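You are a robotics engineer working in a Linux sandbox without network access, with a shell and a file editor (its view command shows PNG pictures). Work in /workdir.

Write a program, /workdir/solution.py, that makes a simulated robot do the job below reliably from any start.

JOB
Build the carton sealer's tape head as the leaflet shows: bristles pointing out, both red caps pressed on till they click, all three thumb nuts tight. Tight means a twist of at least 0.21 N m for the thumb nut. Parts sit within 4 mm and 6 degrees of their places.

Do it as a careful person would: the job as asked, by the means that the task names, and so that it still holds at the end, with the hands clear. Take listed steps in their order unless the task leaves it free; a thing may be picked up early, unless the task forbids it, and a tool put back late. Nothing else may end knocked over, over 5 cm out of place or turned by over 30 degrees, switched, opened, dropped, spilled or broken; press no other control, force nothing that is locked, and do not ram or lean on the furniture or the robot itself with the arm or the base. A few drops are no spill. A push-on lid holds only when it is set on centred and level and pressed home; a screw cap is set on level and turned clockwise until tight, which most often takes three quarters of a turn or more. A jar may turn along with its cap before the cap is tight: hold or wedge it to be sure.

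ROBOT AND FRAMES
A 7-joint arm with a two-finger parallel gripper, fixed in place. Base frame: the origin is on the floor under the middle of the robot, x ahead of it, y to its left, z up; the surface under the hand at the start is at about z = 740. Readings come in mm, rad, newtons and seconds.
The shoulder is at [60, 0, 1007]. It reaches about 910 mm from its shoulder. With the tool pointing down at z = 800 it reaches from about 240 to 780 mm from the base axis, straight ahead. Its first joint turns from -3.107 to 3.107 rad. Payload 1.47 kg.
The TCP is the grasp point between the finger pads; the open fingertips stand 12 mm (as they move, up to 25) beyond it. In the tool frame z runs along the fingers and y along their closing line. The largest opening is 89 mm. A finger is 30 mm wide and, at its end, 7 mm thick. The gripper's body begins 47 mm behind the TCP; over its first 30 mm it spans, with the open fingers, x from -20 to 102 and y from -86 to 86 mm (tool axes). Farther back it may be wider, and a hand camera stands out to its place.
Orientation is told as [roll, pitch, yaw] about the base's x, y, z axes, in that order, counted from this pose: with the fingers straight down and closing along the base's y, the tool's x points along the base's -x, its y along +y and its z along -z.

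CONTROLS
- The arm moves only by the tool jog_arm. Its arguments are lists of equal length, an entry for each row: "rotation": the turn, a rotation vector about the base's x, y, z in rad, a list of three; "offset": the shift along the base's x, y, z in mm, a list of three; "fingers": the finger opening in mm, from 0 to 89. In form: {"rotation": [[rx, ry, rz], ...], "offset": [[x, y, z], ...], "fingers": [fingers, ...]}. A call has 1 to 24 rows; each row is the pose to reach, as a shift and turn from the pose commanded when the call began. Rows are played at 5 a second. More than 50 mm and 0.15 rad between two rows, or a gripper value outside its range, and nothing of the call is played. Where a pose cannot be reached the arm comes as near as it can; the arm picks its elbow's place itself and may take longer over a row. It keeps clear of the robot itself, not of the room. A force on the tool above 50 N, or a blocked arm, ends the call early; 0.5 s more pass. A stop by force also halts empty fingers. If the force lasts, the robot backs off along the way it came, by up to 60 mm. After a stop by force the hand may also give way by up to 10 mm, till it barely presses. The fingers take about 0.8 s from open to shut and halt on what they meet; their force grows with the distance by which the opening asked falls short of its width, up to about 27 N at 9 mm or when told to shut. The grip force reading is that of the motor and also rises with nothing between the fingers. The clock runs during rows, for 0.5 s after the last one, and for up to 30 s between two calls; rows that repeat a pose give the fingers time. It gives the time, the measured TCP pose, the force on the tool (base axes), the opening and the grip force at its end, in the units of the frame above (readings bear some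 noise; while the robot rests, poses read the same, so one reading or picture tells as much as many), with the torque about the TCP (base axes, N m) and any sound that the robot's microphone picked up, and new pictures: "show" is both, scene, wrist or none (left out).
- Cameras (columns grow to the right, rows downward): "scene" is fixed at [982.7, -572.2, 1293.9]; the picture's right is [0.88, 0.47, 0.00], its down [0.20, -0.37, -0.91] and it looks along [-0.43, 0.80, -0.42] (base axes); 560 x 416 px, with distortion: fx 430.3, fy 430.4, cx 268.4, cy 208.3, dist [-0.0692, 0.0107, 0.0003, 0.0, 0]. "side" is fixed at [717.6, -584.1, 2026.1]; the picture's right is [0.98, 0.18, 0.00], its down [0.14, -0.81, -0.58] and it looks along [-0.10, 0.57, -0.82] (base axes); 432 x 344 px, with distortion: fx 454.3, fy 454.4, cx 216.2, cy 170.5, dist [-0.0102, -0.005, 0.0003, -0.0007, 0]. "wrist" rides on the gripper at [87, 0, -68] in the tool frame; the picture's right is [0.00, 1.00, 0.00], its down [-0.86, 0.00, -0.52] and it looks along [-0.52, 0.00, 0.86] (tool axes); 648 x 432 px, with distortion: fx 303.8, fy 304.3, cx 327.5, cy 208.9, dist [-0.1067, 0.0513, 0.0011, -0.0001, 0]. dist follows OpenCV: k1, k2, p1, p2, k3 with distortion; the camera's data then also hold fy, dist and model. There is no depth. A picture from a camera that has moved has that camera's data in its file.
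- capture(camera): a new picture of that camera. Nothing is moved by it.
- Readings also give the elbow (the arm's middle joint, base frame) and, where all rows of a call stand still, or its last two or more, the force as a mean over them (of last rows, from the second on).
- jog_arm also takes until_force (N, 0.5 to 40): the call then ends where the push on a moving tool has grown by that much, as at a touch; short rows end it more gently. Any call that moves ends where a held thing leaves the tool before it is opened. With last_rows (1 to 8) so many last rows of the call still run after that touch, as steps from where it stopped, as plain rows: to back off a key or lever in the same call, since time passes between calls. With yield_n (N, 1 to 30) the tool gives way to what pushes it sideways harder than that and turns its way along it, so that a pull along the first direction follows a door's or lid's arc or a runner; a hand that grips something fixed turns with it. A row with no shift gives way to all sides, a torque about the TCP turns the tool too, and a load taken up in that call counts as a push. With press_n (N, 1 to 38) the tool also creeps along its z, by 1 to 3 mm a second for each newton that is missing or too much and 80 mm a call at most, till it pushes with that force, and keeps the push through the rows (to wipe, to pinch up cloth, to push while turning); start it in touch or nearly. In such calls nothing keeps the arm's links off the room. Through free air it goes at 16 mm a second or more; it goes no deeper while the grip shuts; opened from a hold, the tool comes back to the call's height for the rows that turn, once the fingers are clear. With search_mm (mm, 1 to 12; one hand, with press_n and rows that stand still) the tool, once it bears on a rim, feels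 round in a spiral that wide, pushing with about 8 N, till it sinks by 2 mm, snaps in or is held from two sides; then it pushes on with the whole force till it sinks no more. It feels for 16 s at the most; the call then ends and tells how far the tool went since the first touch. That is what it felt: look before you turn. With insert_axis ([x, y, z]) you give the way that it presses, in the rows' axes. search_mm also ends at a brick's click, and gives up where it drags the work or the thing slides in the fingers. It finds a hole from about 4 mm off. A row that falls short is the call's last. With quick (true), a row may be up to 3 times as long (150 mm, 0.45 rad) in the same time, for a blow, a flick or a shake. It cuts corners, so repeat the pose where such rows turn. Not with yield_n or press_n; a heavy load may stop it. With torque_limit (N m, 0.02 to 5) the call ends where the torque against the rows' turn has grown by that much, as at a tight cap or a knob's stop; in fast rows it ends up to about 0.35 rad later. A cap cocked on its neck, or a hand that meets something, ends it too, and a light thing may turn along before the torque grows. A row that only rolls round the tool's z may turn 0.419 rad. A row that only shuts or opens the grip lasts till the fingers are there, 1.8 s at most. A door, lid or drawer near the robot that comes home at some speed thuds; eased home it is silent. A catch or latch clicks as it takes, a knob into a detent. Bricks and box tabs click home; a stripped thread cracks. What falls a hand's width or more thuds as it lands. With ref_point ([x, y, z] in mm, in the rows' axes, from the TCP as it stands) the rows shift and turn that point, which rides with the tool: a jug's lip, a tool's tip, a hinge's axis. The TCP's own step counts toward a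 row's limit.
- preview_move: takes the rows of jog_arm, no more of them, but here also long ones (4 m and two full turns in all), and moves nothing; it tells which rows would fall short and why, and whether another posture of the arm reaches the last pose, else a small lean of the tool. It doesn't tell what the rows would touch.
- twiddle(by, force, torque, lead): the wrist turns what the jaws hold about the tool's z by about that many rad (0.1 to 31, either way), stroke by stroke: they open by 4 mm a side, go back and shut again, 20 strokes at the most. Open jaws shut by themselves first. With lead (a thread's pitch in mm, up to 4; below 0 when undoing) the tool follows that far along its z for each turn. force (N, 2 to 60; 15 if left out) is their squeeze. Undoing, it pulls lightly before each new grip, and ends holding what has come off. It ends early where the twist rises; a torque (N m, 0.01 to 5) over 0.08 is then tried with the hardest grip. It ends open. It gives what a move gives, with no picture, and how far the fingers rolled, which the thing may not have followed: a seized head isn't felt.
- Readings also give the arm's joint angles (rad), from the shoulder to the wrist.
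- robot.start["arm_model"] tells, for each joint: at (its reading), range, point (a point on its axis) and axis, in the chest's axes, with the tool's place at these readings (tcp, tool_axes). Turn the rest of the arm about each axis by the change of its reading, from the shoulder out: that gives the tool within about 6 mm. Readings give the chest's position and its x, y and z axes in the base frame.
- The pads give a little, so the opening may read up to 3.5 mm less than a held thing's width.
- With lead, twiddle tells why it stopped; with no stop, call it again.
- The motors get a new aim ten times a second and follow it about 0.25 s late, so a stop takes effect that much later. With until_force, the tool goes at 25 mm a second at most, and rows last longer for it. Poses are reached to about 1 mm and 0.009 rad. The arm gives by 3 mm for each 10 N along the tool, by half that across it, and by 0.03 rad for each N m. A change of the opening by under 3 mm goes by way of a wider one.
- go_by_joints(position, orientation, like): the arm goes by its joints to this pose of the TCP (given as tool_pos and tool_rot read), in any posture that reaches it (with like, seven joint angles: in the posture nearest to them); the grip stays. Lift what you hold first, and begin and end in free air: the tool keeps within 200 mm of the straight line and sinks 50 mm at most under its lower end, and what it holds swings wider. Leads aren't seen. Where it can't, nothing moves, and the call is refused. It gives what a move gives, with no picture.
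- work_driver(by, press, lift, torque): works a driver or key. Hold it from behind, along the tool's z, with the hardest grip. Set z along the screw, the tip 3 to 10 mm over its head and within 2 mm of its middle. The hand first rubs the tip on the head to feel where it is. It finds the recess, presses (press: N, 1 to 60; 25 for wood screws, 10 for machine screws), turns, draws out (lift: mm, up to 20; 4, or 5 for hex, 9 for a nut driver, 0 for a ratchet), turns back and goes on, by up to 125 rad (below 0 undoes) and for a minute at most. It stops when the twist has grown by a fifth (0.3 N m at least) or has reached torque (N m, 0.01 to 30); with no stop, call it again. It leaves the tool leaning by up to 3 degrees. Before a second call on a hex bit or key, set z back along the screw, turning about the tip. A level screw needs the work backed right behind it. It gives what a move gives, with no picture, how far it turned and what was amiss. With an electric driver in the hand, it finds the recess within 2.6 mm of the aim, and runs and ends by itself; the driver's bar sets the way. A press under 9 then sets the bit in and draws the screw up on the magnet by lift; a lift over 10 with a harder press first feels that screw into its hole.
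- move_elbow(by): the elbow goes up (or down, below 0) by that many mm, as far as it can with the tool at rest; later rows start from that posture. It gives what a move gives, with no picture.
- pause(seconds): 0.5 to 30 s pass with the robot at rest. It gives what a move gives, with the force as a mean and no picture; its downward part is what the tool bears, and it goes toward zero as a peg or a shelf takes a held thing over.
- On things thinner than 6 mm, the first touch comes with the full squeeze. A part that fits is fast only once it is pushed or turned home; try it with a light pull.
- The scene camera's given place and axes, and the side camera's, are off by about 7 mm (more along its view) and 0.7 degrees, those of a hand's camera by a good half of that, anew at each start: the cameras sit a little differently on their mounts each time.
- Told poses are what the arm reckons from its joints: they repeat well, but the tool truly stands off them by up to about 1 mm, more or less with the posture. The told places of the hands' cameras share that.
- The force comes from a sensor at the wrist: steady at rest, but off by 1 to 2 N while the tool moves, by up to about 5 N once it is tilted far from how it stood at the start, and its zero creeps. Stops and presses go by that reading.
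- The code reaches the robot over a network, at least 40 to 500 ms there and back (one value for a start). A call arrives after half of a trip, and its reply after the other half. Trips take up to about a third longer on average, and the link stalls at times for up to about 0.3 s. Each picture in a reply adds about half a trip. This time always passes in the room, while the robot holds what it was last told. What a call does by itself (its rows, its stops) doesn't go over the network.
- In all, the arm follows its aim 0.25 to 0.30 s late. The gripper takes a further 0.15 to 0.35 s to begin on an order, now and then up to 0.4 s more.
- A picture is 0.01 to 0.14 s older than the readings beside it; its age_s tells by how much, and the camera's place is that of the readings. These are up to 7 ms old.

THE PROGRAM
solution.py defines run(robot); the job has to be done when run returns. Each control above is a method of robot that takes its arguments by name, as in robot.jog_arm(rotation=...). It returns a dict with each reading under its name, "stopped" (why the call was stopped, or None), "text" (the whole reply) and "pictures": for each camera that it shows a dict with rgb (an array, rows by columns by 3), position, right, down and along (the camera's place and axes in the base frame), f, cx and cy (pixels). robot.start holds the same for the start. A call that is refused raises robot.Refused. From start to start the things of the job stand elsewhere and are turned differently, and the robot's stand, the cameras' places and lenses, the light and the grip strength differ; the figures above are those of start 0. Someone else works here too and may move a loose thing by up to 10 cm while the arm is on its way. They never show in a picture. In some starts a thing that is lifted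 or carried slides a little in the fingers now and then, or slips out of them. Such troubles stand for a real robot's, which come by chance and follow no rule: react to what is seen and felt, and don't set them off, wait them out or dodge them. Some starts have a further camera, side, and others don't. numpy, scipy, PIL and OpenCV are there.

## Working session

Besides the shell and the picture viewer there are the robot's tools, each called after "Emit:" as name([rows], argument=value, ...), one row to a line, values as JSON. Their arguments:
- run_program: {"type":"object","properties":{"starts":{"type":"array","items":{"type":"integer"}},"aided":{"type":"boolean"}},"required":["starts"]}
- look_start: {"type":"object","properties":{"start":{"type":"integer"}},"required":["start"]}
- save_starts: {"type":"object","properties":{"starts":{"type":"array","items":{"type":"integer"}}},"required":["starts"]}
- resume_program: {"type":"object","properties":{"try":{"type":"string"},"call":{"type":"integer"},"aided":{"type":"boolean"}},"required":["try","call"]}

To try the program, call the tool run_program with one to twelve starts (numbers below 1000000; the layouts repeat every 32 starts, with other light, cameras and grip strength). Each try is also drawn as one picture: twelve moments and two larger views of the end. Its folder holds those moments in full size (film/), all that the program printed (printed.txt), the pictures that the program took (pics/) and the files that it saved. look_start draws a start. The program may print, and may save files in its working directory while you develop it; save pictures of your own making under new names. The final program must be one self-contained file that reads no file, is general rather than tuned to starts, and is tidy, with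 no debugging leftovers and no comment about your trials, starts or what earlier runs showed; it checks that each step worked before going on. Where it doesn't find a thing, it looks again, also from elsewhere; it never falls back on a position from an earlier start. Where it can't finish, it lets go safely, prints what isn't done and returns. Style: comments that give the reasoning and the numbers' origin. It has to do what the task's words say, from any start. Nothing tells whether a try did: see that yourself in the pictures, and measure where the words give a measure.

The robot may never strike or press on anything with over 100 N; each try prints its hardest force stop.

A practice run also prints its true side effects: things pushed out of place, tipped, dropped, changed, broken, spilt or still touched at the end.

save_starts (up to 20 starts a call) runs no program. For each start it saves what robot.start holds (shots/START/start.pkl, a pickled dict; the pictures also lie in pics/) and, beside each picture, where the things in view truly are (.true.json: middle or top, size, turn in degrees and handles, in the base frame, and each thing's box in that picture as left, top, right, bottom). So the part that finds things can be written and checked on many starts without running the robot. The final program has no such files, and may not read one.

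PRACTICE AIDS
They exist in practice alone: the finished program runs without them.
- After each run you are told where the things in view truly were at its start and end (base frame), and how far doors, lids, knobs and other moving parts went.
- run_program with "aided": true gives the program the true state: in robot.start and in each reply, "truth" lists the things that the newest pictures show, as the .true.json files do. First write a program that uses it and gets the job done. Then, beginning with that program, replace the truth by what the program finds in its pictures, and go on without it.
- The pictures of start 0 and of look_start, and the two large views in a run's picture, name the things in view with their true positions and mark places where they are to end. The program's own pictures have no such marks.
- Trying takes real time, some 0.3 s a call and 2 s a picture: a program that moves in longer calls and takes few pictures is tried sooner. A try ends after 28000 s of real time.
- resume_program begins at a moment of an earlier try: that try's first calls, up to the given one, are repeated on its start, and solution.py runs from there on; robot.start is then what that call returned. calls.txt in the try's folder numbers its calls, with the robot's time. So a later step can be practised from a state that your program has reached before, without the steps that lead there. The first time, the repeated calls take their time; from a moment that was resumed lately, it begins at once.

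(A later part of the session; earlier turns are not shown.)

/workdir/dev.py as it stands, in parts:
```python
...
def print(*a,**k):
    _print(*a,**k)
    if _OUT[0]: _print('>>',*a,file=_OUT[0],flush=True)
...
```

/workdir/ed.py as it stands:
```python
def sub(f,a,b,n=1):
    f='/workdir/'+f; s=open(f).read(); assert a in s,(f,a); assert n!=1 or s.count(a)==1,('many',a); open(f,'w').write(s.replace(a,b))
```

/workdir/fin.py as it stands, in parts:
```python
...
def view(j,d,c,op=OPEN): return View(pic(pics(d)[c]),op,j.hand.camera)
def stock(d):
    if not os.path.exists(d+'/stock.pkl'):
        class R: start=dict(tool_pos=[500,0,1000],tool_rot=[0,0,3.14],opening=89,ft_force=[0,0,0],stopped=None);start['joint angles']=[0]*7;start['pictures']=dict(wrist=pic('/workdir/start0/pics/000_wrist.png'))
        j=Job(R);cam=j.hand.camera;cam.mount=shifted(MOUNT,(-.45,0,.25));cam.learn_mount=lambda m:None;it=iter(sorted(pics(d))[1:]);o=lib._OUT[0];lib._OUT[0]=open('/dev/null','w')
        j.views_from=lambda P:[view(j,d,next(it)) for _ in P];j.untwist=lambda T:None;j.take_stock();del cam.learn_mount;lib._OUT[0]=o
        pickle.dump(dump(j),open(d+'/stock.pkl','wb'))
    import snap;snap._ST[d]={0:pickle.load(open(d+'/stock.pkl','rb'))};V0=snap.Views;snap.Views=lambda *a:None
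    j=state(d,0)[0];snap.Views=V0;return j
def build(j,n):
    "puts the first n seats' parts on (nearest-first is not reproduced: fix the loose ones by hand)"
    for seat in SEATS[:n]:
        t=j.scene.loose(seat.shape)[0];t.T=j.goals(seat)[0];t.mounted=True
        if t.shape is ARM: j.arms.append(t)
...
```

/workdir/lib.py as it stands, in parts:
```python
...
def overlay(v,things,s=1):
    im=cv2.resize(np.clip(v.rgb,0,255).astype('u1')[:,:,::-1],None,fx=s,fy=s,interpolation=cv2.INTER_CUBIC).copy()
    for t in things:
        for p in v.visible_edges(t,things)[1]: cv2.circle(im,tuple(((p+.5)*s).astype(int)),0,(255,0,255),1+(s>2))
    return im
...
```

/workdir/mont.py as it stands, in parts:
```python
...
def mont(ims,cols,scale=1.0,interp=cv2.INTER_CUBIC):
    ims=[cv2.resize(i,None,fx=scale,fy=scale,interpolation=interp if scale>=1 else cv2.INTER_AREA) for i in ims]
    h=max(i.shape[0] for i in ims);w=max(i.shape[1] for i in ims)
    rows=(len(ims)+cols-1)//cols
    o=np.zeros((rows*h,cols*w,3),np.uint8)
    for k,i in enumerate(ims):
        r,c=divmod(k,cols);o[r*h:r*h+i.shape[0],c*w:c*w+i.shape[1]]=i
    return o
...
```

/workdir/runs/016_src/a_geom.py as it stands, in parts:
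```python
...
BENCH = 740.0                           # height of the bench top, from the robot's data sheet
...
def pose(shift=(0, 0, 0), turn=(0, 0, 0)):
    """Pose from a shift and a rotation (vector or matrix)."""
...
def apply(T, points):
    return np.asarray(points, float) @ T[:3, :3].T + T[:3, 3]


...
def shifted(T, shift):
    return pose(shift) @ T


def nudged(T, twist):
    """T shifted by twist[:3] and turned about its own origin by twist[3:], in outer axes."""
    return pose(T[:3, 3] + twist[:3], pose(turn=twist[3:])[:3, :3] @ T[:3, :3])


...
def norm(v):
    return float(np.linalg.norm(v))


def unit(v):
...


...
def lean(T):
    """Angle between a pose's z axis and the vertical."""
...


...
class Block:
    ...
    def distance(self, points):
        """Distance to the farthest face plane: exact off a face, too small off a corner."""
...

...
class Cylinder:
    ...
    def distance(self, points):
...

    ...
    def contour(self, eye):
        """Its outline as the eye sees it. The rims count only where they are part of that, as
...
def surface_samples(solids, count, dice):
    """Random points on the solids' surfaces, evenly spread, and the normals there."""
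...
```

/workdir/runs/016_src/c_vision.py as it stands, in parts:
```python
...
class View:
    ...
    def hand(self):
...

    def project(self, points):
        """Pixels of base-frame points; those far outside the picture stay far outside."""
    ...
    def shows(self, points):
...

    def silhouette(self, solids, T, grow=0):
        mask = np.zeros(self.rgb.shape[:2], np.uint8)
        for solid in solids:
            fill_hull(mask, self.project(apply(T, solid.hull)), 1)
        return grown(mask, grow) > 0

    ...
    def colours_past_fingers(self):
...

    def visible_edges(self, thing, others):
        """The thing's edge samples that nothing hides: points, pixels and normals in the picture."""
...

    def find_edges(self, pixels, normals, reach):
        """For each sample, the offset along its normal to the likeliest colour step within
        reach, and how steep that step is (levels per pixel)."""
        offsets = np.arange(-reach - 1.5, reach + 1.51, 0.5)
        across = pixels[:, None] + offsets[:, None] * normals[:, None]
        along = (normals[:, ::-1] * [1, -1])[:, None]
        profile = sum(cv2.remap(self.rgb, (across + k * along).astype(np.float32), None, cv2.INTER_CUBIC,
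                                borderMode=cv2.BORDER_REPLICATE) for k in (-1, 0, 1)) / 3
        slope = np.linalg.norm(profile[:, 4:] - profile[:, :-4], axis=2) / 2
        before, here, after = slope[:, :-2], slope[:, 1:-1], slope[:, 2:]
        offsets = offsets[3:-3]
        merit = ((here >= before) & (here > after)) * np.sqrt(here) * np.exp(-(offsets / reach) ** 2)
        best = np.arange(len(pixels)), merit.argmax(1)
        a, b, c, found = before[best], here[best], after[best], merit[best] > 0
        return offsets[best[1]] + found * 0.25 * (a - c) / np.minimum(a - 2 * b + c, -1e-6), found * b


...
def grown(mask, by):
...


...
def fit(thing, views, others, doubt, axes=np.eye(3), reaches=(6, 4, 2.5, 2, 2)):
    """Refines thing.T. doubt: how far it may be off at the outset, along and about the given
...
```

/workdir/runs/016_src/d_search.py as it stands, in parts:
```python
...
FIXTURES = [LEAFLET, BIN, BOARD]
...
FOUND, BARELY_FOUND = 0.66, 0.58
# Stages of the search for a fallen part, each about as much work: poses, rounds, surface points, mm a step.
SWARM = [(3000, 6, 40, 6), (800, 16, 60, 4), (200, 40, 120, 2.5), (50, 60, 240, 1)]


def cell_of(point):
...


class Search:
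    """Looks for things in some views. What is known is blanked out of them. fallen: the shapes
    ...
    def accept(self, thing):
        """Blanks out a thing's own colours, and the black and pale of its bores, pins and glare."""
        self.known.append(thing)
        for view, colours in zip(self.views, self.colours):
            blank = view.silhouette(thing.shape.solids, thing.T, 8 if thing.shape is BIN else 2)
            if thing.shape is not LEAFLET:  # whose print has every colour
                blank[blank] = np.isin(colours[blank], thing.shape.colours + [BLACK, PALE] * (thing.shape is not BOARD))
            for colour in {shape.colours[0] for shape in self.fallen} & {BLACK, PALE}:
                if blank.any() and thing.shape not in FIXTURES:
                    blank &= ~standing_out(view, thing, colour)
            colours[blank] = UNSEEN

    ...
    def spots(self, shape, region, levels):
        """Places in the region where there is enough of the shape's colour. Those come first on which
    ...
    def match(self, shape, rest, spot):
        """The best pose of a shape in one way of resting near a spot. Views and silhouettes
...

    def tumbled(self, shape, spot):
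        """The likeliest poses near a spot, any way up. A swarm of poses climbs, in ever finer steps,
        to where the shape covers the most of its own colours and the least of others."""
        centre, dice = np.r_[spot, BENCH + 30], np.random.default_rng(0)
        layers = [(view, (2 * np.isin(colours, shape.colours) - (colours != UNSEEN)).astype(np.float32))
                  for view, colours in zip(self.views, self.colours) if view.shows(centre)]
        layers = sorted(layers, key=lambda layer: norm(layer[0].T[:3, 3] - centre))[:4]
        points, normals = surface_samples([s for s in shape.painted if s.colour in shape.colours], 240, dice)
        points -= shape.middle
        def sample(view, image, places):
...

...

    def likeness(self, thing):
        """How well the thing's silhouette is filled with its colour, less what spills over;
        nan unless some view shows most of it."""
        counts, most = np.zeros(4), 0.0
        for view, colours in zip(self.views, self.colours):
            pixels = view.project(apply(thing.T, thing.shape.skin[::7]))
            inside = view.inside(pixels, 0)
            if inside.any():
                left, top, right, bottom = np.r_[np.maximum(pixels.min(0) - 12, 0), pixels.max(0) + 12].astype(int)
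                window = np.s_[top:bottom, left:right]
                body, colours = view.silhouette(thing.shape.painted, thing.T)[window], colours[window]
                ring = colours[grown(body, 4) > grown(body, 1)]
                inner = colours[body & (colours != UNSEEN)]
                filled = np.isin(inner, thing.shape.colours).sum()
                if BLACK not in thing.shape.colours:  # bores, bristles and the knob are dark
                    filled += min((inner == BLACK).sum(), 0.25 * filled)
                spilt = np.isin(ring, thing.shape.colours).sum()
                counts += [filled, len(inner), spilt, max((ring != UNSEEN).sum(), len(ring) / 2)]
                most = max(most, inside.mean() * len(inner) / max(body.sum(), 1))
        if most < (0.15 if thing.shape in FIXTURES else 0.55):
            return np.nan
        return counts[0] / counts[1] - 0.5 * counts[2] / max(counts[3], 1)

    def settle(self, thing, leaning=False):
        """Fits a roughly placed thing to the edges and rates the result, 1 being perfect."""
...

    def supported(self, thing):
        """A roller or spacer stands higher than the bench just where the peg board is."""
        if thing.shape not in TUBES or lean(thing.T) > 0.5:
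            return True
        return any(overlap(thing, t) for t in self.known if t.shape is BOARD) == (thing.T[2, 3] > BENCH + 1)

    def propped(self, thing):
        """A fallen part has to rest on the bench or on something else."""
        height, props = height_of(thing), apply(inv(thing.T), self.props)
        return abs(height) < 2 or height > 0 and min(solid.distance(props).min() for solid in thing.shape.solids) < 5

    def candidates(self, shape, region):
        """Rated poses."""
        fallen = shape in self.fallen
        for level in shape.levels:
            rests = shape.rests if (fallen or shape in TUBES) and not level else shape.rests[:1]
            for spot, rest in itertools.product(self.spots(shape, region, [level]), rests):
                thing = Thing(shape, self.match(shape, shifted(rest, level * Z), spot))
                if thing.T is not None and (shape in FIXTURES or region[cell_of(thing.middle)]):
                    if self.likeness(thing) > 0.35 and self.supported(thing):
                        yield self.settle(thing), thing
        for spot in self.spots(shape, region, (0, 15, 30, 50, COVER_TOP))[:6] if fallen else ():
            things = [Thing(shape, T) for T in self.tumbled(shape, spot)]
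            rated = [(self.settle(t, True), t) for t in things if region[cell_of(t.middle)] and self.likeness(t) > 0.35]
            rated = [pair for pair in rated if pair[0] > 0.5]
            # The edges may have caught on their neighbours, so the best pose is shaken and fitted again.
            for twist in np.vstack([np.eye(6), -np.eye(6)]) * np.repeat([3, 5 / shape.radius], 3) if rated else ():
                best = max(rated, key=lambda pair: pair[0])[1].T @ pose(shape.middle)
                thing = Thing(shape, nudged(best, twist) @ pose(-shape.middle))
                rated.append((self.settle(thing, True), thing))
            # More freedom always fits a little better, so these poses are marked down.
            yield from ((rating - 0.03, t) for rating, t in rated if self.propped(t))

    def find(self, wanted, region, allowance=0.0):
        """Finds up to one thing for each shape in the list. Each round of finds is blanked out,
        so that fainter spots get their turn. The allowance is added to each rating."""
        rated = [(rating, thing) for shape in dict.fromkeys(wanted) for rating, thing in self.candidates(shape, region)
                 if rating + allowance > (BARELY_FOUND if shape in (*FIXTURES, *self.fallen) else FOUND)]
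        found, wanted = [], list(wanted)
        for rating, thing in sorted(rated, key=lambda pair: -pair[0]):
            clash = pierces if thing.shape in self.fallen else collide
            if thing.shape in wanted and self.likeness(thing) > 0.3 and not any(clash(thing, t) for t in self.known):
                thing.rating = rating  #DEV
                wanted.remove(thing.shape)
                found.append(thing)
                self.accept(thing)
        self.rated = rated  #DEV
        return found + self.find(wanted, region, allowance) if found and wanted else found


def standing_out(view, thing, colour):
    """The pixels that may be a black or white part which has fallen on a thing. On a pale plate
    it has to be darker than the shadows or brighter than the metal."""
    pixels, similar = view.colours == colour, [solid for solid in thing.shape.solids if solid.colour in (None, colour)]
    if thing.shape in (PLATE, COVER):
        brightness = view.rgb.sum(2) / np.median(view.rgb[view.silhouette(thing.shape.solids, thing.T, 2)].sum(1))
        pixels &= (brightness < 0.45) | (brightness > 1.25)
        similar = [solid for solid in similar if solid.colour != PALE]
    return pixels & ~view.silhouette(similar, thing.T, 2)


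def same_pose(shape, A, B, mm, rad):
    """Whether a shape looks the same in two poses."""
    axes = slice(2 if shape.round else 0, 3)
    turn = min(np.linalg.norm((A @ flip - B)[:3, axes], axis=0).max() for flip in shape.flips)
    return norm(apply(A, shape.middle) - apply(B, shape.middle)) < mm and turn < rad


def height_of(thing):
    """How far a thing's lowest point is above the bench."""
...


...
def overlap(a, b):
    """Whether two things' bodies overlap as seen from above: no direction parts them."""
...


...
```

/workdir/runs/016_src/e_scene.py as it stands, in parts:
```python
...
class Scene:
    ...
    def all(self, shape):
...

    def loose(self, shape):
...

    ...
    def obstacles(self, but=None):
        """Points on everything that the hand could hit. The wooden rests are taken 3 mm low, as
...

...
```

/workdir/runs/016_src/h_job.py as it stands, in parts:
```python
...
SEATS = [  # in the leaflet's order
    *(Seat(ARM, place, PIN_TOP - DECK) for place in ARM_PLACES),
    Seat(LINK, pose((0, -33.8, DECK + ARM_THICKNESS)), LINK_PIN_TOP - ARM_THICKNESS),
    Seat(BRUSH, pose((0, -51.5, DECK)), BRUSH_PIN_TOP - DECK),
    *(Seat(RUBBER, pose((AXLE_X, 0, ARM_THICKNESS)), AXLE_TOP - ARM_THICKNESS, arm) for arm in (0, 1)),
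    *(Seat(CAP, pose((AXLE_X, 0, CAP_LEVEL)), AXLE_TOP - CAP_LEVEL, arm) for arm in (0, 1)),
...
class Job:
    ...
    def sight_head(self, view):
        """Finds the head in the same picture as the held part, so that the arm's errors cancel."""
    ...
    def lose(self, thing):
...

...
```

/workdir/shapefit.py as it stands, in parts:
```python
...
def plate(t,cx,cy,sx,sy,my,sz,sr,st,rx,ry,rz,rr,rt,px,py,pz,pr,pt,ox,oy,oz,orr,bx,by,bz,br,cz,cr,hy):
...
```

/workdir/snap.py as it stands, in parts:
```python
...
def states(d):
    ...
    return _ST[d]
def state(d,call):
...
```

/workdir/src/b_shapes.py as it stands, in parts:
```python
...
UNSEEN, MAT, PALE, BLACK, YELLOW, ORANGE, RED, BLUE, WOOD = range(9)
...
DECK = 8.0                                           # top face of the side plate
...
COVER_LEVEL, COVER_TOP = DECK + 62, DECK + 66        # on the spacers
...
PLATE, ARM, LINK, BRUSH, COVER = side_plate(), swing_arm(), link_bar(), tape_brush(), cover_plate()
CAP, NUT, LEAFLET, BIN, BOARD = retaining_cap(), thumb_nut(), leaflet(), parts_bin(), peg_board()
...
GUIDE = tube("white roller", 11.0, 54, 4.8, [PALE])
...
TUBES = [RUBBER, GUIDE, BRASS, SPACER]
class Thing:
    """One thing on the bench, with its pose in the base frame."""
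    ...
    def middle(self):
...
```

```bash
cd /workdir && export OMP_NUM_THREADS=1 OPENBLAS_NUM_THREADS=1
grep -n -B1 "^>>" runs/013_start9/log.txt | grep -A1 -B0 TROUBLE | grep -B1 "white" | cut -c1-90 | head -30;  grep -n -B1 "^>>" runs/014_start{59,60}/log.txt | cut -c1-120 | head -40
cat > cases.py <<'E'
"""recorded falls: case(name) -> job, views, seat, true middle"""
from fin import *
def c71(cs):
    d='runs/016_start71';j=stock(d);build(j,9);j.hand.T=pose((560,-90,900));j.lose(j.scene.loose(GUIDE)[0]);vs=[view(j,d,c) for c in cs];j.sight_head(vs[1]);j.hand.T=vs[-1].hand
    return j,vs,SEATS[9],(578,-37,776)
def c94(cs,true):
    d='runs/016_start94';j=stock(d);j.hand.T=pose((560,-90,900))
    for a in j.scene.loose(ARM):
        if a.middle[0]>400 or cs[0]>100: j.lose(a)
    vs=[view(j,d,c) for c in cs];j.hand.T=vs[-1].hand
    return j,vs,SEATS[0],true
def dev(d,c):
    ks=sorted(states(d));cs=[k for k in ks if k>c][:3];j,V=state(d,cs[-1]);seat=SEATS[open(d+'/log.txt').read().split(f'{c} TROUBLE')[0].count(' == ')-1]
    j.scene.last_seen[seat.shape]=np.array(V.L[c][2]['tool_pos']) if 'tool_pos' in V.L[c][2] else V[c].hand[:3,3]
    tr=[u['middle' if 'middle' in u else 'centre'] for k in cs for u in V.L[k][2].get('truth',[]) if TN.get(u['name']) is seat.shape]
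    tr=[p for p in tr if all(norm(t.middle-p)>8 for t in j.scene.all(seat.shape))]
    return j,[V[k] for k in cs],seat,tr[0] if tr else None
E
cat > /tmp/t.py <<'E'
import sys;sys.path.insert(0,'/workdir')
from cases import *
j,vs,seat,tr=c71((271,273,275));S=j.scene
s=Search(vs,S.things,S.fallen,S.obstacles());print(s.spots(GUIDE,S.top,(0,15,30,50,COVER_TOP)))
cv2.imwrite('/tmp/a.png',mont([PAL[c] for c in s.colours]+[overlay(vs[2],S.things)],2))
E
python3 /tmp/t.py
```

```text
248-305 TROUBLE [-0.1 485.8 883.7 2 6 1095] 898.20
249:>> white roller: CHAOS the held thing left the tool
--
277-337 TROUBLE [-0.3 544.6 894.9 408 9 -387] 985.70
278:>> white roller: CHAOS the held thing left the tool
--
282-347 TROUBLE [-0.9 328.6 825.1 274 341 -679] 1015.00
283:>> white roller: none is in sight
--
287-358 TROUBLE [-0.5 225.2 824.7 390 196 -1109] 1048.00
288:>> white roller: none is in sight
--
291-391 TROUBLE [-0.8 414.3 1049.7 -3 -297 1] 1103.00
292:>> white roller: the fingers cannot get at it
293-398 TROUBLE [-0.5 450.4 929.5 -2 -213 0] 1123.20
294:>> white roller: the fingers cannot get at it
295-405 TROUBLE [-0.3 449.9 929.6 3 -301 -4] 1134.80
296:>> white roller: the fingers cannot get at it
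297-438 TROUBLE [-1.3 414.5 1049.5 4 -301 2] 1184.60
298:>> white roller: the fingers cannot get at it
299-445 TROUBLE [-1.0 450.5 930.2 -1 -209 -0] 1198.40
300:>> white roller: the fingers cannot get at it
runs/014_start59/log.txt-195-171 TROUBLE [0.2 464.7 856.6 1 0 792] 373.70
runs/014_start59/log.txt:196:>> white roller: the fingers cannot get at it
--
runs/014_start59/log.txt-200-204 TROUBLE [-1.3 415.2 1049.6 0 -299 1] 425.60
runs/014_start59/log.txt:201:>> white roller: the fingers cannot get at it
--
runs/014_start59/log.txt-206-237 TROUBLE [-1.1 414.4 1049.7 -2 -301 -5] 480.40
runs/014_start59/log.txt:207:>> white roller: none is in sight
--
runs/014_start59/log.txt-209-270 TROUBLE [-0.8 414.8 1049.4 -4 -303 -3] 554.70
runs/014_start59/log.txt:210:>> white roller: the fingers cannot get at it
--
runs/014_start59/log.txt-212-277 TROUBLE [-0.6 610.0 929.5 -5 -916 -2] 567.20
runs/014_start59/log.txt:213:>> white roller: the fingers cannot get at it
--
runs/014_start59/log.txt-217-310 TROUBLE [-1.1 415.3 1050.1 -1 -298 -1] 633.80
runs/014_start59/log.txt:218:>> white roller: none is in sight
--
runs/014_start59/log.txt-222-343 TROUBLE [-0.8 414.9 1049.8 -6 -297 -5] 710.40
runs/014_start59/log.txt:223:>> white roller: none is in sight
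--
runs/014_start59/log.txt-233-364 TROUBLE [-0.4 690.0 794.4 -721 -806 -726] 789.60
runs/014_start59/log.txt:234:>> white roller: none is in sight
runs/014_start59/log.txt:235:>> Stopped, as the white roller could not be fitted. Not fitted: white roller, brass roller
runs/014_start59/log.txt:236:>> calls 368 time 794.2 cpu 285
--
runs/014_start60/log.txt-203-178 TROUBLE [0.5 360.7 828.7 286 -92 -457] 459.80
runs/014_start60/log.txt:204:>> white roller: none is in sight
--
runs/014_start60/log.txt-352-308 twiddle [-0.8 0.9 0.7 -16 1 42] 4.24 the twist at the wrist rose to the torque asked fo
runs/014_start60/log.txt:353:>> thumb nut: stands up to 0.37 N m
--
runs/014_start60/log.txt-371-331 twiddle [-0.6 0.7 1.3 -11 1 106] 3.89 the twist at the wrist rose to the torque asked f
runs/014_start60/log.txt:372:>> thumb nut: stands up to 0.27 N m
--
runs/014_start60/log.txt-390-354 twiddle [-0.4 -0.0 0.8 13 -2 91] 4.07 the twist at the wrist rose to the torque asked f
runs/014_start60/log.txt:391:>> thumb nut: stands up to 0.32 N m
--
runs/014_start60/log.txt-393-360 seated True 0.95 [-0.2 0.0 0.0 0 1 0]
runs/014_start60/log.txt:394:>> The tape head is built: every part was seen on its seat, the caps are pressed on and the
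  0   plate 0.92 [0.2 -0.4 0.1 -1 1 -1]
  0   arm 0.89 [0.1 0.2 0.0 -0 -2 -6]
  0   arm 0.91 [-0.3 0.3 -0.0 0 -1 8]
[array([528.,  32.]), array([536.,  12.]), array([548.,  40.]), array([568., -44.]), array([568.,  36.]), array([584., -28.]), array([556.,  16.]), array([508.,  28.]), array([552., -60.]), array([536., -12.]), array([516.,   8.]), array([568., -12.]), array([ 316., -384.]), array([ 296., -388.])]
```

View /tmp/a.png

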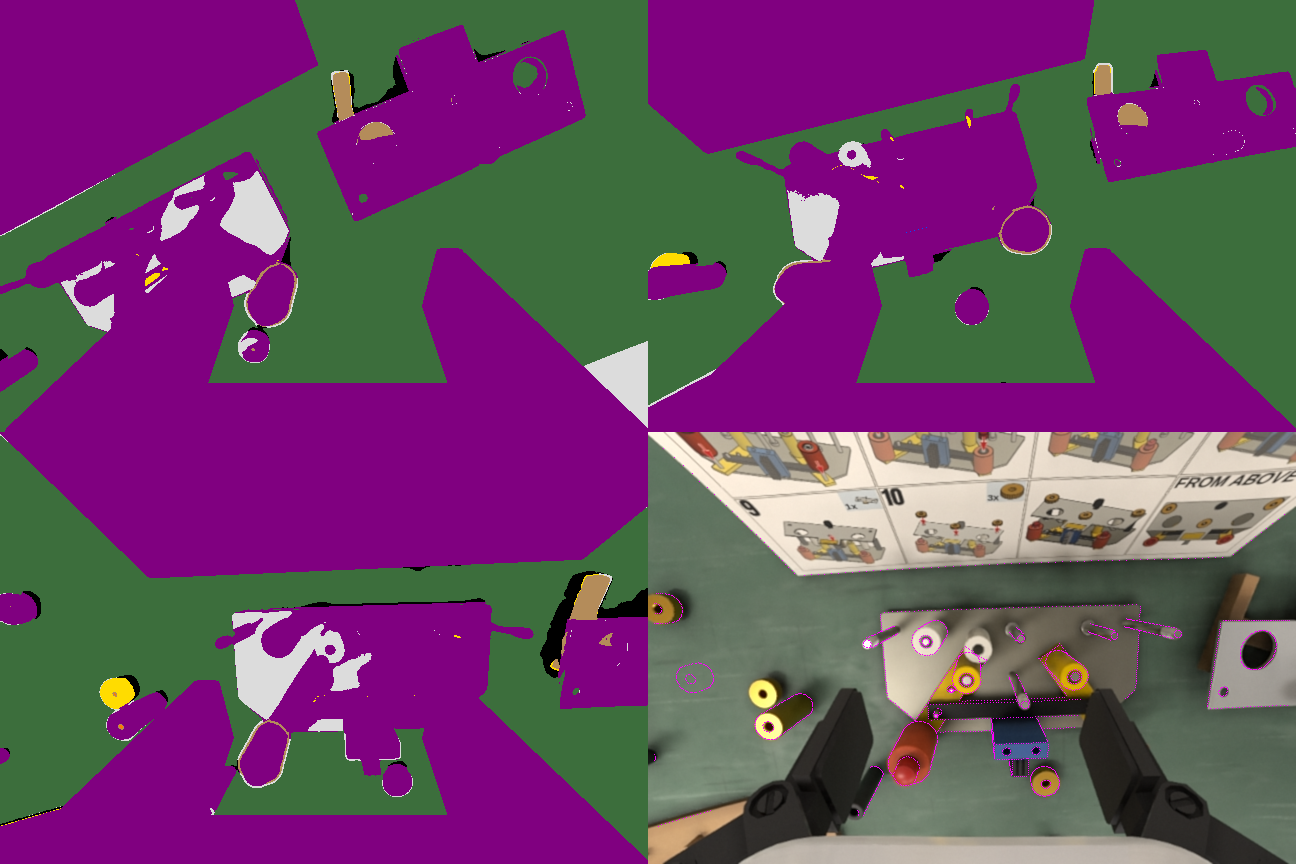

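```bash
cd /workdir && export OMP_NUM_THREADS=1 OPENBLAS_NUM_THREADS=1
python3 - <<'E'
from ed import sub
s=open('src/d_search.py').read()
a=s.index('    def tumbled(self');b=s.index('    def likeness(self')
new='''    def nearest(self, point):
        """The four nearest views of a point, each with its colours."""
        layers = [(view, colours) for view, colours in zip(self.views, self.colours) if view.shows(point)]
        return sorted(layers, key=lambda layer: norm(layer[0].T[:3, 3] - point))[:4]

    def tumbled(self, shape, spot):
        """The poses near a spot, any way up, in which a shape covers the most of its own colours
        and the least of others."""
        centre = np.r_[spot, BENCH + 30]
        layers = [(view, (2 * np.isin(colours, shape.colours) - (colours != UNSEEN)).astype(np.float32))
                  for view, colours in self.nearest(centre)]
        points, normals = surface_samples([s for s in shape.painted if s.colour in shape.colours], 240, DICE)
        points -= shape.middle

        def merit(view, image, middles, turns, samples):
            facing = np.abs(unit(view.T[:3, 3] - centre) @ turns @ normals[:samples].T)
            return (facing * view.sample(image, points[:samples] @ turns.swapaxes(1, 2) + middles[:, None])).sum(1)

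        return swarm(shape, layers, merit, seeds_near(spot, 30, layers), points)

    def traced(self, shape, spot):
        """The poses of a tube within 130 mm of a spot, any way up, in which its outline follows
        the most edges that nothing known accounts for. That finds it on its own colour too."""
        layers = [(view, view.stray_edges(self.known, shape.colours)) for view, _ in self.nearest(np.r_[spot, BENCH])]
        # Its outline for an eye above its top end and on the side of its x axis.
        body, eye = shape.solids[0], np.array([200.0, 0.0, 200.0])
        edges = np.vstack([body.contour(eye), *(rim[rim[:, 2] > 10] for rim in (body.rims, shape.edges))])
        edges = DICE.permutation(np.unique(edges, axis=0)) - np.r_[shape.middle, 0, 0, 0]

        def merit(view, image, middles, turns, samples):
            sight = view.T[:3, 3] - middles
            z = turns[:, :, 2] * np.sign((turns[:, :, 2] * sight).sum(1, keepdims=True))
            y = unit(np.cross(z, sight))
            axes = np.stack([np.cross(y, z), y, z], 1)
            places = edges[:samples, :3] @ axes + middles[:, None]
            run = (view.project(places + edges[:samples, 3:] @ axes) - view.project(places)) @ [1, 1j]
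            return (np.abs(run) * (view.sample(image, places) @ [1, 1j] * np.exp(-2j * np.angle(run))).real).sum(1)

        busy = [(view, np.sqrt(cv2.GaussianBlur(np.linalg.norm(image, axis=2), (0, 0), 6))) for view, image in layers]
        return swarm(shape, layers, merit, seeds_near(spot, 130, busy), (shape.middle * [[1], [-1]]))

'''
s=s[:a]+new+s[b:]
a=s.index('def standing_out(')
s=s[:a]+'''def seeds_near(spot, mm, layers):
    """Points over the bench round a spot, each the best of several by the views' images."""
    points = np.r_[spot, BENCH] + DICE.uniform((-mm, -mm, 0), (mm, mm, 110), (SWARM[0][0], mm, 3))
    votes = sum((view.sample(image, points) for view, image in layers), np.zeros(points.shape[:2]))
    return points[np.arange(len(points)), votes.argmax(1)]


def swarm(shape, layers, merit, seeds, anchors):
    """Lets poses climb by their merit in the views' images, in ever finer steps, and returns the
    best ten. Each begins with one of the anchors, points told from the shape's middle, on a seed."""
    turns = Rotation.random(len(seeds), DICE).as_matrix()
    middles = seeds - np.einsum("nij,nj->ni", turns, DICE.choice(anchors, len(seeds)))
    for count, rounds, samples, stride in SWARM:
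        stride *= max(1, shape.radius / 45)
        blurred = [(view, cv2.GaussianBlur(image, (0, 0), 0.6 * stride)) for view, image in layers]
        turns, middles, scores = turns[:count], middles[:count], np.full(count, -np.inf)
        for scale in [0] + [stride] * rounds:
            steps = scale * DICE.normal(size=(count, 6)) * DICE.random((count, 1))
            new_turns = Rotation.from_rotvec(2 * steps[:, 3:] / shape.radius).as_matrix() @ turns
            new_middles = middles + steps[:, :3]
            new_scores = sum((merit(*layer, new_middles, new_turns, samples) for layer in blurred), np.zeros(count))
            better = new_scores > scores
            turns[better], middles[better] = new_turns[better], new_middles[better]
            scores = np.maximum(scores, new_scores)
        turns, middles = turns[np.argsort(-scores)], middles[np.argsort(-scores)]
    poses = []
    for T in (pose(middle, turn) @ pose(-shape.middle) for middle, turn in zip(middles, turns)):
        if len(poses) < 10 and not any(same_pose(shape, T, other, 4, 0.2) for other in poses):
            poses.append(T)
    return poses


'''+s[a:]
s=s.replace("(50, 60, 240, 1)]\n","(50, 60, 240, 1)]\nDICE = np.random.default_rng(0)\n")
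open('src/d_search.py','w').write(s)
sub('src/c_vision.py','''    def silhouette(self''','''    def sample(self, image, points):
        """What an image of this view's size holds at an array of base-frame points."""
        return cv2.remap(image, self.project(points).astype(np.float32), None, cv2.INTER_LINEAR)

    def silhouette(self''')
sub('src/c_vision.py','''    def find_edges(self''','''    def stray_edges(self, things, colours):
        """An image of the edges that border on some colours and belong to none of the things. Each
        is a vector at twice its angle, so that it counts the same whichever side is the brighter."""
        smooth = cv2.GaussianBlur(self.rgb, (0, 0), 0.7)
        doubled = ((np.gradient(smooth, axis=0) - 1j * np.gradient(smooth, axis=1)) ** 2).sum(2)
        slope = np.sqrt(np.abs(doubled))
        known = np.zeros(slope.shape, np.uint8)
        for thing in things:
            known[tuple(self.visible_edges(thing, things)[1].round().astype(int).T[::-1])] = 1
        busy = [self.silhouette(t.shape.solids, t.T, 2) for t in things if t.shape is LEAFLET]
        busy += [self.silhouette([s for s in t.shape.solids if s.colour is None], t.T, 1) for t in things]
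        stray = grown(np.isin(self.colours_past_fingers(), colours), 1) > np.any([grown(known, 2), *busy], axis=0)
        doubled *= stray * np.sqrt(np.clip(slope - 2, 0, 20)) / (slope ** 2 + 1e-6)
        return np.dstack([doubled.real, doubled.imag]).astype(np.float32)

    def find_edges(self''')
E
cat > /tmp/t.py <<'E'
import sys;sys.path.insert(0,'/workdir')
from cases import *
lib._OUT[0]=open('/dev/null','w');O=[]
for mk in (lambda:c71((271,273,275)),lambda:c71((304,306,308)),lambda:c71((337,339,341)),lambda:dev('runs/013_start9',337),lambda:dev('runs/013_start9',305)):
    j,vs,seat,tr=mk();S=j.scene;s=Search(vs,S.things,S.fallen,S.obstacles());raw=Search(vs)
    O.append(cv2.cvtColor((np.linalg.norm(vs[1].stray_edges(S.things,[PALE]),axis=2)*55).astype('u1'),8))
    print('true',tr,S.last_seen[GUIDE])
    for k in range(3):
        t0=time.time();T=[Thing(GUIDE,T) for T in s.traced(GUIDE,S.last_seen[GUIDE][:2])];t1=time.time()-t0
        r=[(round(float(fit(t,vs,S.things,(2,2,2,.1,.1,.1),reaches=(4,3,2,2))),2),round(float(raw.likeness(t)),2),round(norm(t.middle-tr),1),round(lean(t.T),2)) for t in T]
        print(f'  {t1:.0f}s',r[:2],'best',max(r),'phantom',max([x for x in r if x[2]>8],default=None))
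cv2.imwrite('/tmp/a.png',mont(O[:1]+O[3:4],2))
E
python3 /tmp/t.py
```

```text
true (578, -37, 776) [560. -90. 900.]
  5s [(0.75, 0.73, 1.7, 0.04), (0.64, 0.7, 3.7, 2.97)] best (0.75, 0.73, 1.7, 0.04) phantom (0.62, 0.42, 10.7, 0.38)
  6s [(0.8, 0.73, 1.5, 0.02), (0.55, 0.68, 4.4, 0.2)] best (0.8, 0.73, 1.5, 0.02) phantom (0.58, 0.66, 8.6, 0.36)
  5s [(0.84, 0.73, 1.4, 0.01), (0.63, 0.7, 3.8, 2.97)] best (0.84, 0.73, 1.4, 0.01) phantom (0.57, 0.66, 8.5, 0.35)
true (578, -37, 776) [560. -90. 900.]
  5s [(0.91, 0.73, 1.5, 0.0), (0.68, 0.64, 5.4, 0.21)] best (0.91, 0.73, 1.5, 0.0) phantom (0.52, 0.69, 9.1, 2.75)
  5s [(0.82, 0.73, 1.5, 0.01), (0.62, 0.59, 7.7, 2.86)] best (0.82, 0.73, 1.5, 0.01) phantom (0.54, 0.41, 10.4, 0.38)
  5s [(0.88, 0.73, 1.5, 3.14), (0.67, 0.6, 5.7, 0.2)] best (0.92, 0.73, 1.6, 0.0) phantom (0.58, 0.6, 8.2, 2.84)
true (578, -37, 776) [560. -90. 900.]
  5s [(0.59, 0.63, 4.7, 2.97), (0.74, 0.74, 2.2, 0.08)] best (0.74, 0.74, 2.2, 0.08) phantom (0.59, 0.44, 9.6, 0.32)
  5s [(0.89, 0.74, 1.6, 3.14), (0.62, 0.63, 4.7, 2.96)] best (0.89, 0.74, 1.6, 3.14) phantom (0.56, 0.5, 8.7, 0.29)
  5s [(0.62, 0.64, 4.6, 2.97), (0.89, 0.74, 1.6, 3.14)] best (0.89, 0.74, 1.6, 3.14) phantom (0.57, 0.38, 10.7, 0.38)
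true [549.0, -95.0, 769.0] [ 585.2 -144.5  895.1]
  4s [(0.93, 0.83, 1.4, 1.65), (0.79, 0.82, 3.6, 1.67)] best (0.93, 0.83, 1.4, 1.65) phantom (0.57, 0.68, 13.9, 1.72)
  5s [(0.87, 0.83, 1.6, 1.5), (0.79, 0.82, 3.9, 1.67)] best (0.87, 0.83, 1.6, 1.5) phantom (0.72, 0.78, 8.3, 1.6)
  5s [(0.87, 0.83, 1.6, 1.5), (0.76, 0.82, 4.6, 1.46)] best (0.87, 0.83, 1.6, 1.5) phantom (0.69, 0.78, 8.4, 1.61)
true [463.0, -94.0, 751.0] [543.6 -48.8 883.7]
  4s [(0.9, 0.98, 1.3, 1.6), (0.86, 0.97, 1.2, 1.57)] best (0.9, 0.98, 1.3, 1.6) phantom (0.85, 0.79, 8.9, 1.59)
  5s [(0.91, 0.98, 1.3, 1.59), (0.91, 0.98, 1.4, 1.58)] best (0.91, 0.98, 1.4, 1.58) phantom (0.8, 0.81, 8.2, 1.64)
  5s [(0.87, 0.97, 1.4, 1.56), (0.86, 0.95, 1.7, 1.72)] best (0.87, 0.97, 1.4, 1.56) phantom (0.78, 0.77, 10.3, 1.59)
```

View /tmp/a.png

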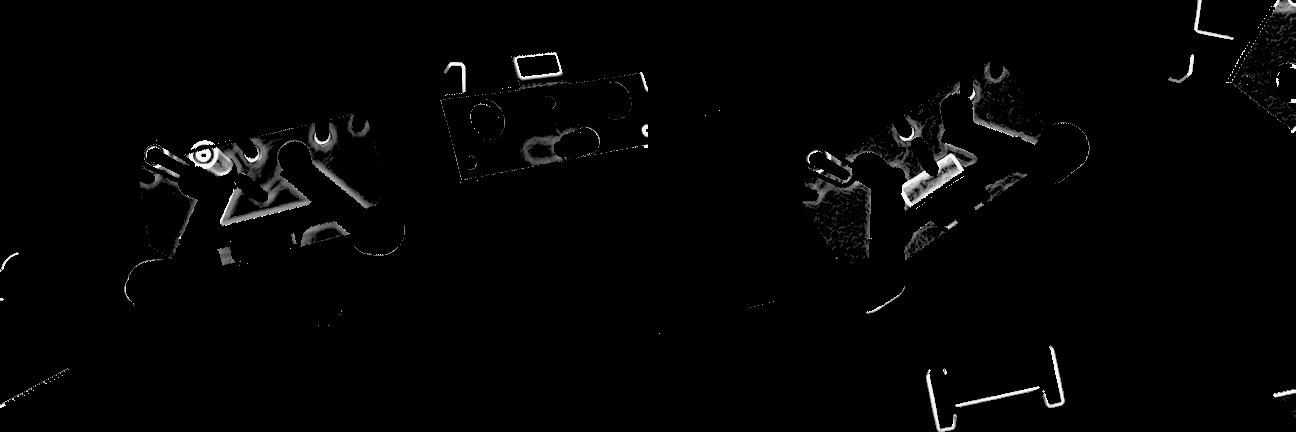

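```bash
cd /workdir && export OMP_NUM_THREADS=1 OPENBLAS_NUM_THREADS=1
grep -n "def sight_on_pin" -A 12 src/h_job.py; grep -n "def look_again" -A 20 src/h_job.py | head -5
cat > /tmp/t.py <<'E'
import sys;sys.path.insert(0,'/workdir')
from cases import *
lib._OUT[0]=open('/dev/null','w');O=[]
C=[lambda:c94((62,64,66),(593,-77,761)),lambda:c94((46,48,50),(600,-77,761)),lambda:c94((118,120,122),(593,-77,761))]
for mk in [C[int(a)] for a in sys.argv[1:]]:
    j,vs,seat,tr=mk();S=j.scene;s=Search(vs,S.things,S.fallen,S.obstacles())
    sp=s.spots(ARM,S.top,(0,15,30,50,COVER_TOP))[:6];print(sp)
    for k in range(4):
        t0=time.time();r=sorted([(round(float(a),2),round(norm(t.middle-tr),1),round(lean(t.T),2)) for a,t in s.candidates(ARM,S.top)],reverse=True)
        print(f'  {time.time()-t0:.0f}s',r[:1],'true',[x for x in r if x[1]<4][:1],'phantom',[x for x in r if x[1]>8][:2],flush=True)
E
(python3 /tmp/t.py 1 2 > /tmp/o1 2>&1 &); python3 /tmp/t.py 0 0; sleep 20; cat /tmp/o1
```

```text
480:    def sight_on_pin(self, seat, views):
481-        """Looks for a missing part at any height on its pin, where its colour may not set it apart."""
482-        goal = self.goals(seat)[0]
483-        guesses = [Thing(seat.shape, shifted(goal, height * Z)) for height in np.arange(0, seat.entry + 4, 4)]
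484-        scores = [locate(guess, views, self.scene.things, (1, 1, 3, 0.05, 0.05, 0.2)) for guess in guesses]
485-        show("  on pin?", np.round(scores, 2).tolist())  #DEV
486-        best = guesses[np.argmax(scores)]
487-        if max(scores) > 0.7 and Search(views).likeness(best) > 0.25:  # it rates 0.5 amid its own colour
488-            self.scene.things.append(best)
489-
490-    def fit_on(self, seat):
491-        thing = self.load
492-        started = self.on_pin(thing, seat)
540:    def look_again(self, seat, everywhere):
541-        """Looks afresh round the place of the trouble, and over the whole bench if a part is still
542-        missing. One that is nowhere to be found standing may have been knocked over."""
543-        scene, shape, here = self.scene, seat.shape, self.hand.T[:3, 3]
544-        needed = [other.shape for other in SEATS if other.shape is shape]
[array([ 580., -124.]), array([560., -72.]), array([556., -20.]), array([ 632., -116.]), array([ 576., -176.]), array([ 460., -364.])]
  29s [(0.84, 1.6, 1.59)] true [(0.84, 1.6, 1.59)] phantom [(0.58, 38.3, 0.19), (0.57, 9.6, 1.59)]
  31s [(0.84, 1.6, 1.59)] true [(0.84, 1.6, 1.59)] phantom [(0.62, 30.4, 0.42), (0.61, 30.4, 0.42)]
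  30s [(0.84, 1.6, 1.59)] true [(0.84, 1.6, 1.59)] phantom [(0.6, 39.7, 0.15), (0.6, 39.6, 0.17)]
  33s [(0.84, 1.6, 1.59)] true [(0.84, 1.6, 1.59)] phantom [(0.61, 19.0, 0.69), (0.6, 22.5, 0.68)]
[array([ 580., -124.]), array([560., -72.]), array([556., -20.]), array([ 632., -116.]), array([ 576., -176.]), array([ 460., -364.])]
  33s [(0.63, 2.4, 1.91)] true [(0.63, 2.4, 1.91)] phantom [(0.62, 25.0, 0.53), (0.58, 38.8, 0.09)]
  32s [(0.84, 1.6, 1.59)] true [(0.84, 1.6, 1.59)] phantom [(0.62, 29.2, 0.46), (0.61, 29.9, 0.45)]
  35s [(0.84, 1.6, 1.59)] true [(0.84, 1.6, 1.59)] phantom [(0.57, 9.6, 1.59), (0.56, 25.7, 0.6)]
  34s [(0.61, 23.3, 0.6)] true [] phantom [(0.61, 23.3, 0.6), (0.61, 23.1, 0.61)]
[array([ 616., -124.]), array([568., -64.]), array([ 564., -116.]), array([620., -72.]), array([344.,   0.]), array([572., -12.])]
  27s [(0.84, 0.3, 1.59)] true [(0.84, 0.3, 1.59)] phantom [(0.59, 9.6, 1.59), (0.57, 29.6, 0.0)]
  26s [(0.84, 0.3, 1.59)] true [(0.84, 0.3, 1.59)] phantom [(0.59, 9.6, 1.59), (0.57, 29.6, 0.0)]
  26s [(0.84, 0.3, 1.59)] true [(0.84, 0.3, 1.59)] phantom [(0.59, 9.6, 1.59), (0.57, 29.6, 0.0)]
  29s [(0.84, 0.3, 1.59)] true [(0.84, 0.3, 1.59)] phantom [(0.59, 9.6, 1.59), (0.57, 29.6, 0.0)]
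[array([540.,  44.]), array([ 600., -124.]), array([576.,   4.]), array([564., -60.]), array([612., -36.]), array([ 344., -100.])]
  37s [(0.81, 97.1, 0.02)] true [] phantom [(0.81, 97.1, 0.02), (0.81, 97.1, 0.02)]
  36s [(0.81, 97.1, 0.02)] true [] phantom [(0.81, 97.1, 0.02), (0.81, 97.1, 0.02)]
  40s [(0.81, 97.1, 0.02)] true [] phantom [(0.81, 97.1, 0.02), (0.81, 97.1, 0.02)]
  39s [(0.81, 97.1, 0.02)] true [] phantom [(0.81, 97.1, 0.02), (0.81, 97.1, 0.02)]
```

```bash
cd /workdir && export OMP_NUM_THREADS=1 OPENBLAS_NUM_THREADS=1
python3 - <<'E'
from ed import sub
s=open('src/d_search.py').read()
a=s.index('    def supported(self');b=s.index('    def find(self')
new='''    def supported(self, thing):
        """A fallen part has to rest on the bench or on something else. As laid out, a roller or
        spacer stands higher than the bench just where the peg board is."""
        if thing.shape in self.fallen:
            height, props = height_of(thing), apply(inv(thing.T), self.props)
            return abs(height) < 2 or height > 0 and min(s.distance(props).min() for s in thing.shape.solids) < 5
        if thing.shape not in TUBES or lean(thing.T) > 0.5:
            return True
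        return any(overlap(thing, t) for t in self.known if t.shape is BOARD) == (thing.T[2, 3] > BENCH + 1)

    def resting(self, shape, region):
        """Rated poses in which a shape rests on something level. It may have fallen on the side plate."""
        fallen = shape in self.fallen
        for level in shape.levels + (DECK,) * fallen:
            rests = shape.rests if fallen and level <= DECK or shape in TUBES and not level else shape.rests[:1]
            for spot, rest in itertools.product(self.spots(shape, region, [level]), rests):
                thing = Thing(shape, self.match(shape, shifted(rest, level * Z), spot))
                if thing.T is not None and (shape in FIXTURES or region[cell_of(thing.middle)]):
                    if self.likeness(thing) > 0.35 and self.supported(thing):
                        yield self.settle(thing), thing

    def leaning(self, shape, region, spot):
        """Rated poses of a fallen part near a spot, any way up."""
        things = [Thing(shape, T) for T in self.tumbled(shape, spot)]
        rated = [(self.settle(t, True), t) for t in things if region[cell_of(t.middle)] and self.likeness(t) > 0.35]
        rated = [pair for pair in rated if pair[0] > 0.5]
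        # The edges may have caught on their neighbours, so the best pose is shaken and fitted again.
        for twist in np.vstack([np.eye(6), -np.eye(6)]) * np.repeat([3, 5 / shape.radius], 3) if rated else ():
            best = max(rated, key=lambda pair: pair[0])[1].T @ pose(shape.middle)
            thing = Thing(shape, nudged(best, twist) @ pose(-shape.middle))
            rated.append((self.settle(thing, True), thing))
        # More freedom always fits a little better, so these poses are marked down.
        return [(rating - 0.03, t) for rating, t in rated if self.supported(t)]

    def candidates(self, shape, region):
        """Rated poses. The search for a fallen part goes by chance, so it gets up to three goes."""
        rated = list(self.resting(shape, region))
        spots = self.spots(shape, region, (0, 15, 30, 50, COVER_TOP))[:6] if shape in self.fallen else []
        for _ in range(3):
            rated += [pair for spot in spots for pair in self.leaning(shape, region, spot)]
            if any(rating > FOUND + 0.06 for rating, _ in rated):
                break
        return rated

'''
s=s[:a]+new+s[b:]
a=s.index('def standing_out(');b=s.index('def same_pose(')
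s=s[:a]+'''def black_on(view, thing):
    """The pixels that may be a black part which has fallen on a thing. On a pale plate it has to
    be darker than the shadows."""
    pixels = view.colours == BLACK
    if thing.shape in (PLATE, COVER):
        pixels &= view.rgb.sum(2) < 0.45 * np.median(view.rgb[view.silhouette(thing.shape.solids, thing.T, 2)].sum(1))
    return pixels & ~view.silhouette([s for s in thing.shape.solids if s.colour in (None, BLACK)], thing.T, 2)


'''+s[b:]
old='''            for colour in {shape.colours[0] for shape in self.fallen} & {BLACK, PALE}:
                if blank.any() and thing.shape not in FIXTURES:
                    blank &= ~standing_out(view, thing, colour)
'''
assert old in s
s=s.replace(old,'''            if blank.any() and thing.shape not in FIXTURES and any(BLACK in shape.colours for shape in self.fallen):
                blank &= ~black_on(view, thing)
''')
open('src/d_search.py','w').write(s)
E
grep -n "cover plate" runs/013_start{9,15}/log.txt | head; grep -n -B1 ">> cover" runs/013_start{9,15}/log.txt | grep TROUBLE | head -4; grep -n "DEV" src/h_job.py | tail -3; sed -n 540,560p src/h_job.py
```

```text
runs/013_start9/log.txt:590:802 == cover plate 2369
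runs/013_start9/log.txt:597:>> cover plate: CHAOS the held thing left the tool
runs/013_start9/log.txt:662:>> cover plate: it does not go onto its pin
runs/013_start9/log.txt:712:>> cover plate: it does not go onto its pin
runs/013_start9/log.txt:761:>> cover plate: it does not go onto its pin
runs/013_start9/log.txt:809:>> cover plate: it does not go onto its pin
runs/013_start9/log.txt:858:>> cover plate: it does not go onto its pin
runs/013_start9/log.txt:909:>> cover plate: it does not go onto its pin
runs/013_start9/log.txt:960:>> cover plate: it does not go onto its pin
runs/013_start9/log.txt:962:>> GAVE UP the cover plate could not be fitted
runs/013_start9/log.txt-596-811 TROUBLE [-0.4 596.7 899.3 -264 -241 -881] 2387.30
runs/013_start9/log.txt-661-876 TROUBLE [-0.1 556.5 862.9 23 -48 -998] 2479.10
runs/013_start9/log.txt-711-932 TROUBLE [-0.1 556.3 868.2 14 -35 -1183] 2561.10
runs/013_start9/log.txt-760-1014 TROUBLE [-0.1 556.5 867.9 3 -32 -989] 2681.20
471:            show("seated", felt, score, twist_between(self.goals(seat)[0], thing.T))  #DEV
485:        show("  on pin?", np.round(scores, 2).tolist())  #DEV
580:                show("TROUBLE", polar(self.hand.T), self.hand.reply["time"])  #DEV
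    def look_again(self, seat, everywhere):
        """Looks afresh round the place of the trouble, and over the whole bench if a part is still
        missing. One that is nowhere to be found standing may have been knocked over."""
        scene, shape, here = self.scene, seat.shape, self.hand.T[:3, 3]
        needed = [other.shape for other in SEATS if other.shape is shape]
        views = self.views_round(scene.last_seen.get(shape, here) if scene.missing(needed) else here, next(self.asides))
        self.find_head(views)
        scene.update(views)
        if scene.missing(needed):
            self.sight_on_pin(seat, views)
        if everywhere or scene.missing(needed):
            views += self.views_of_bench(next(self.asides))
            self.find_head(views)
            scene.update(views)
        if scene.missing(needed) and shape not in scene.fallen:
            scene.fallen.add(shape)
            scene.update(views)

    def find_head(self, views):
        """Follows the head if it has been moved."""
        search = Search(views, [thing for thing in self.scene.things if not thing.mounted])
```

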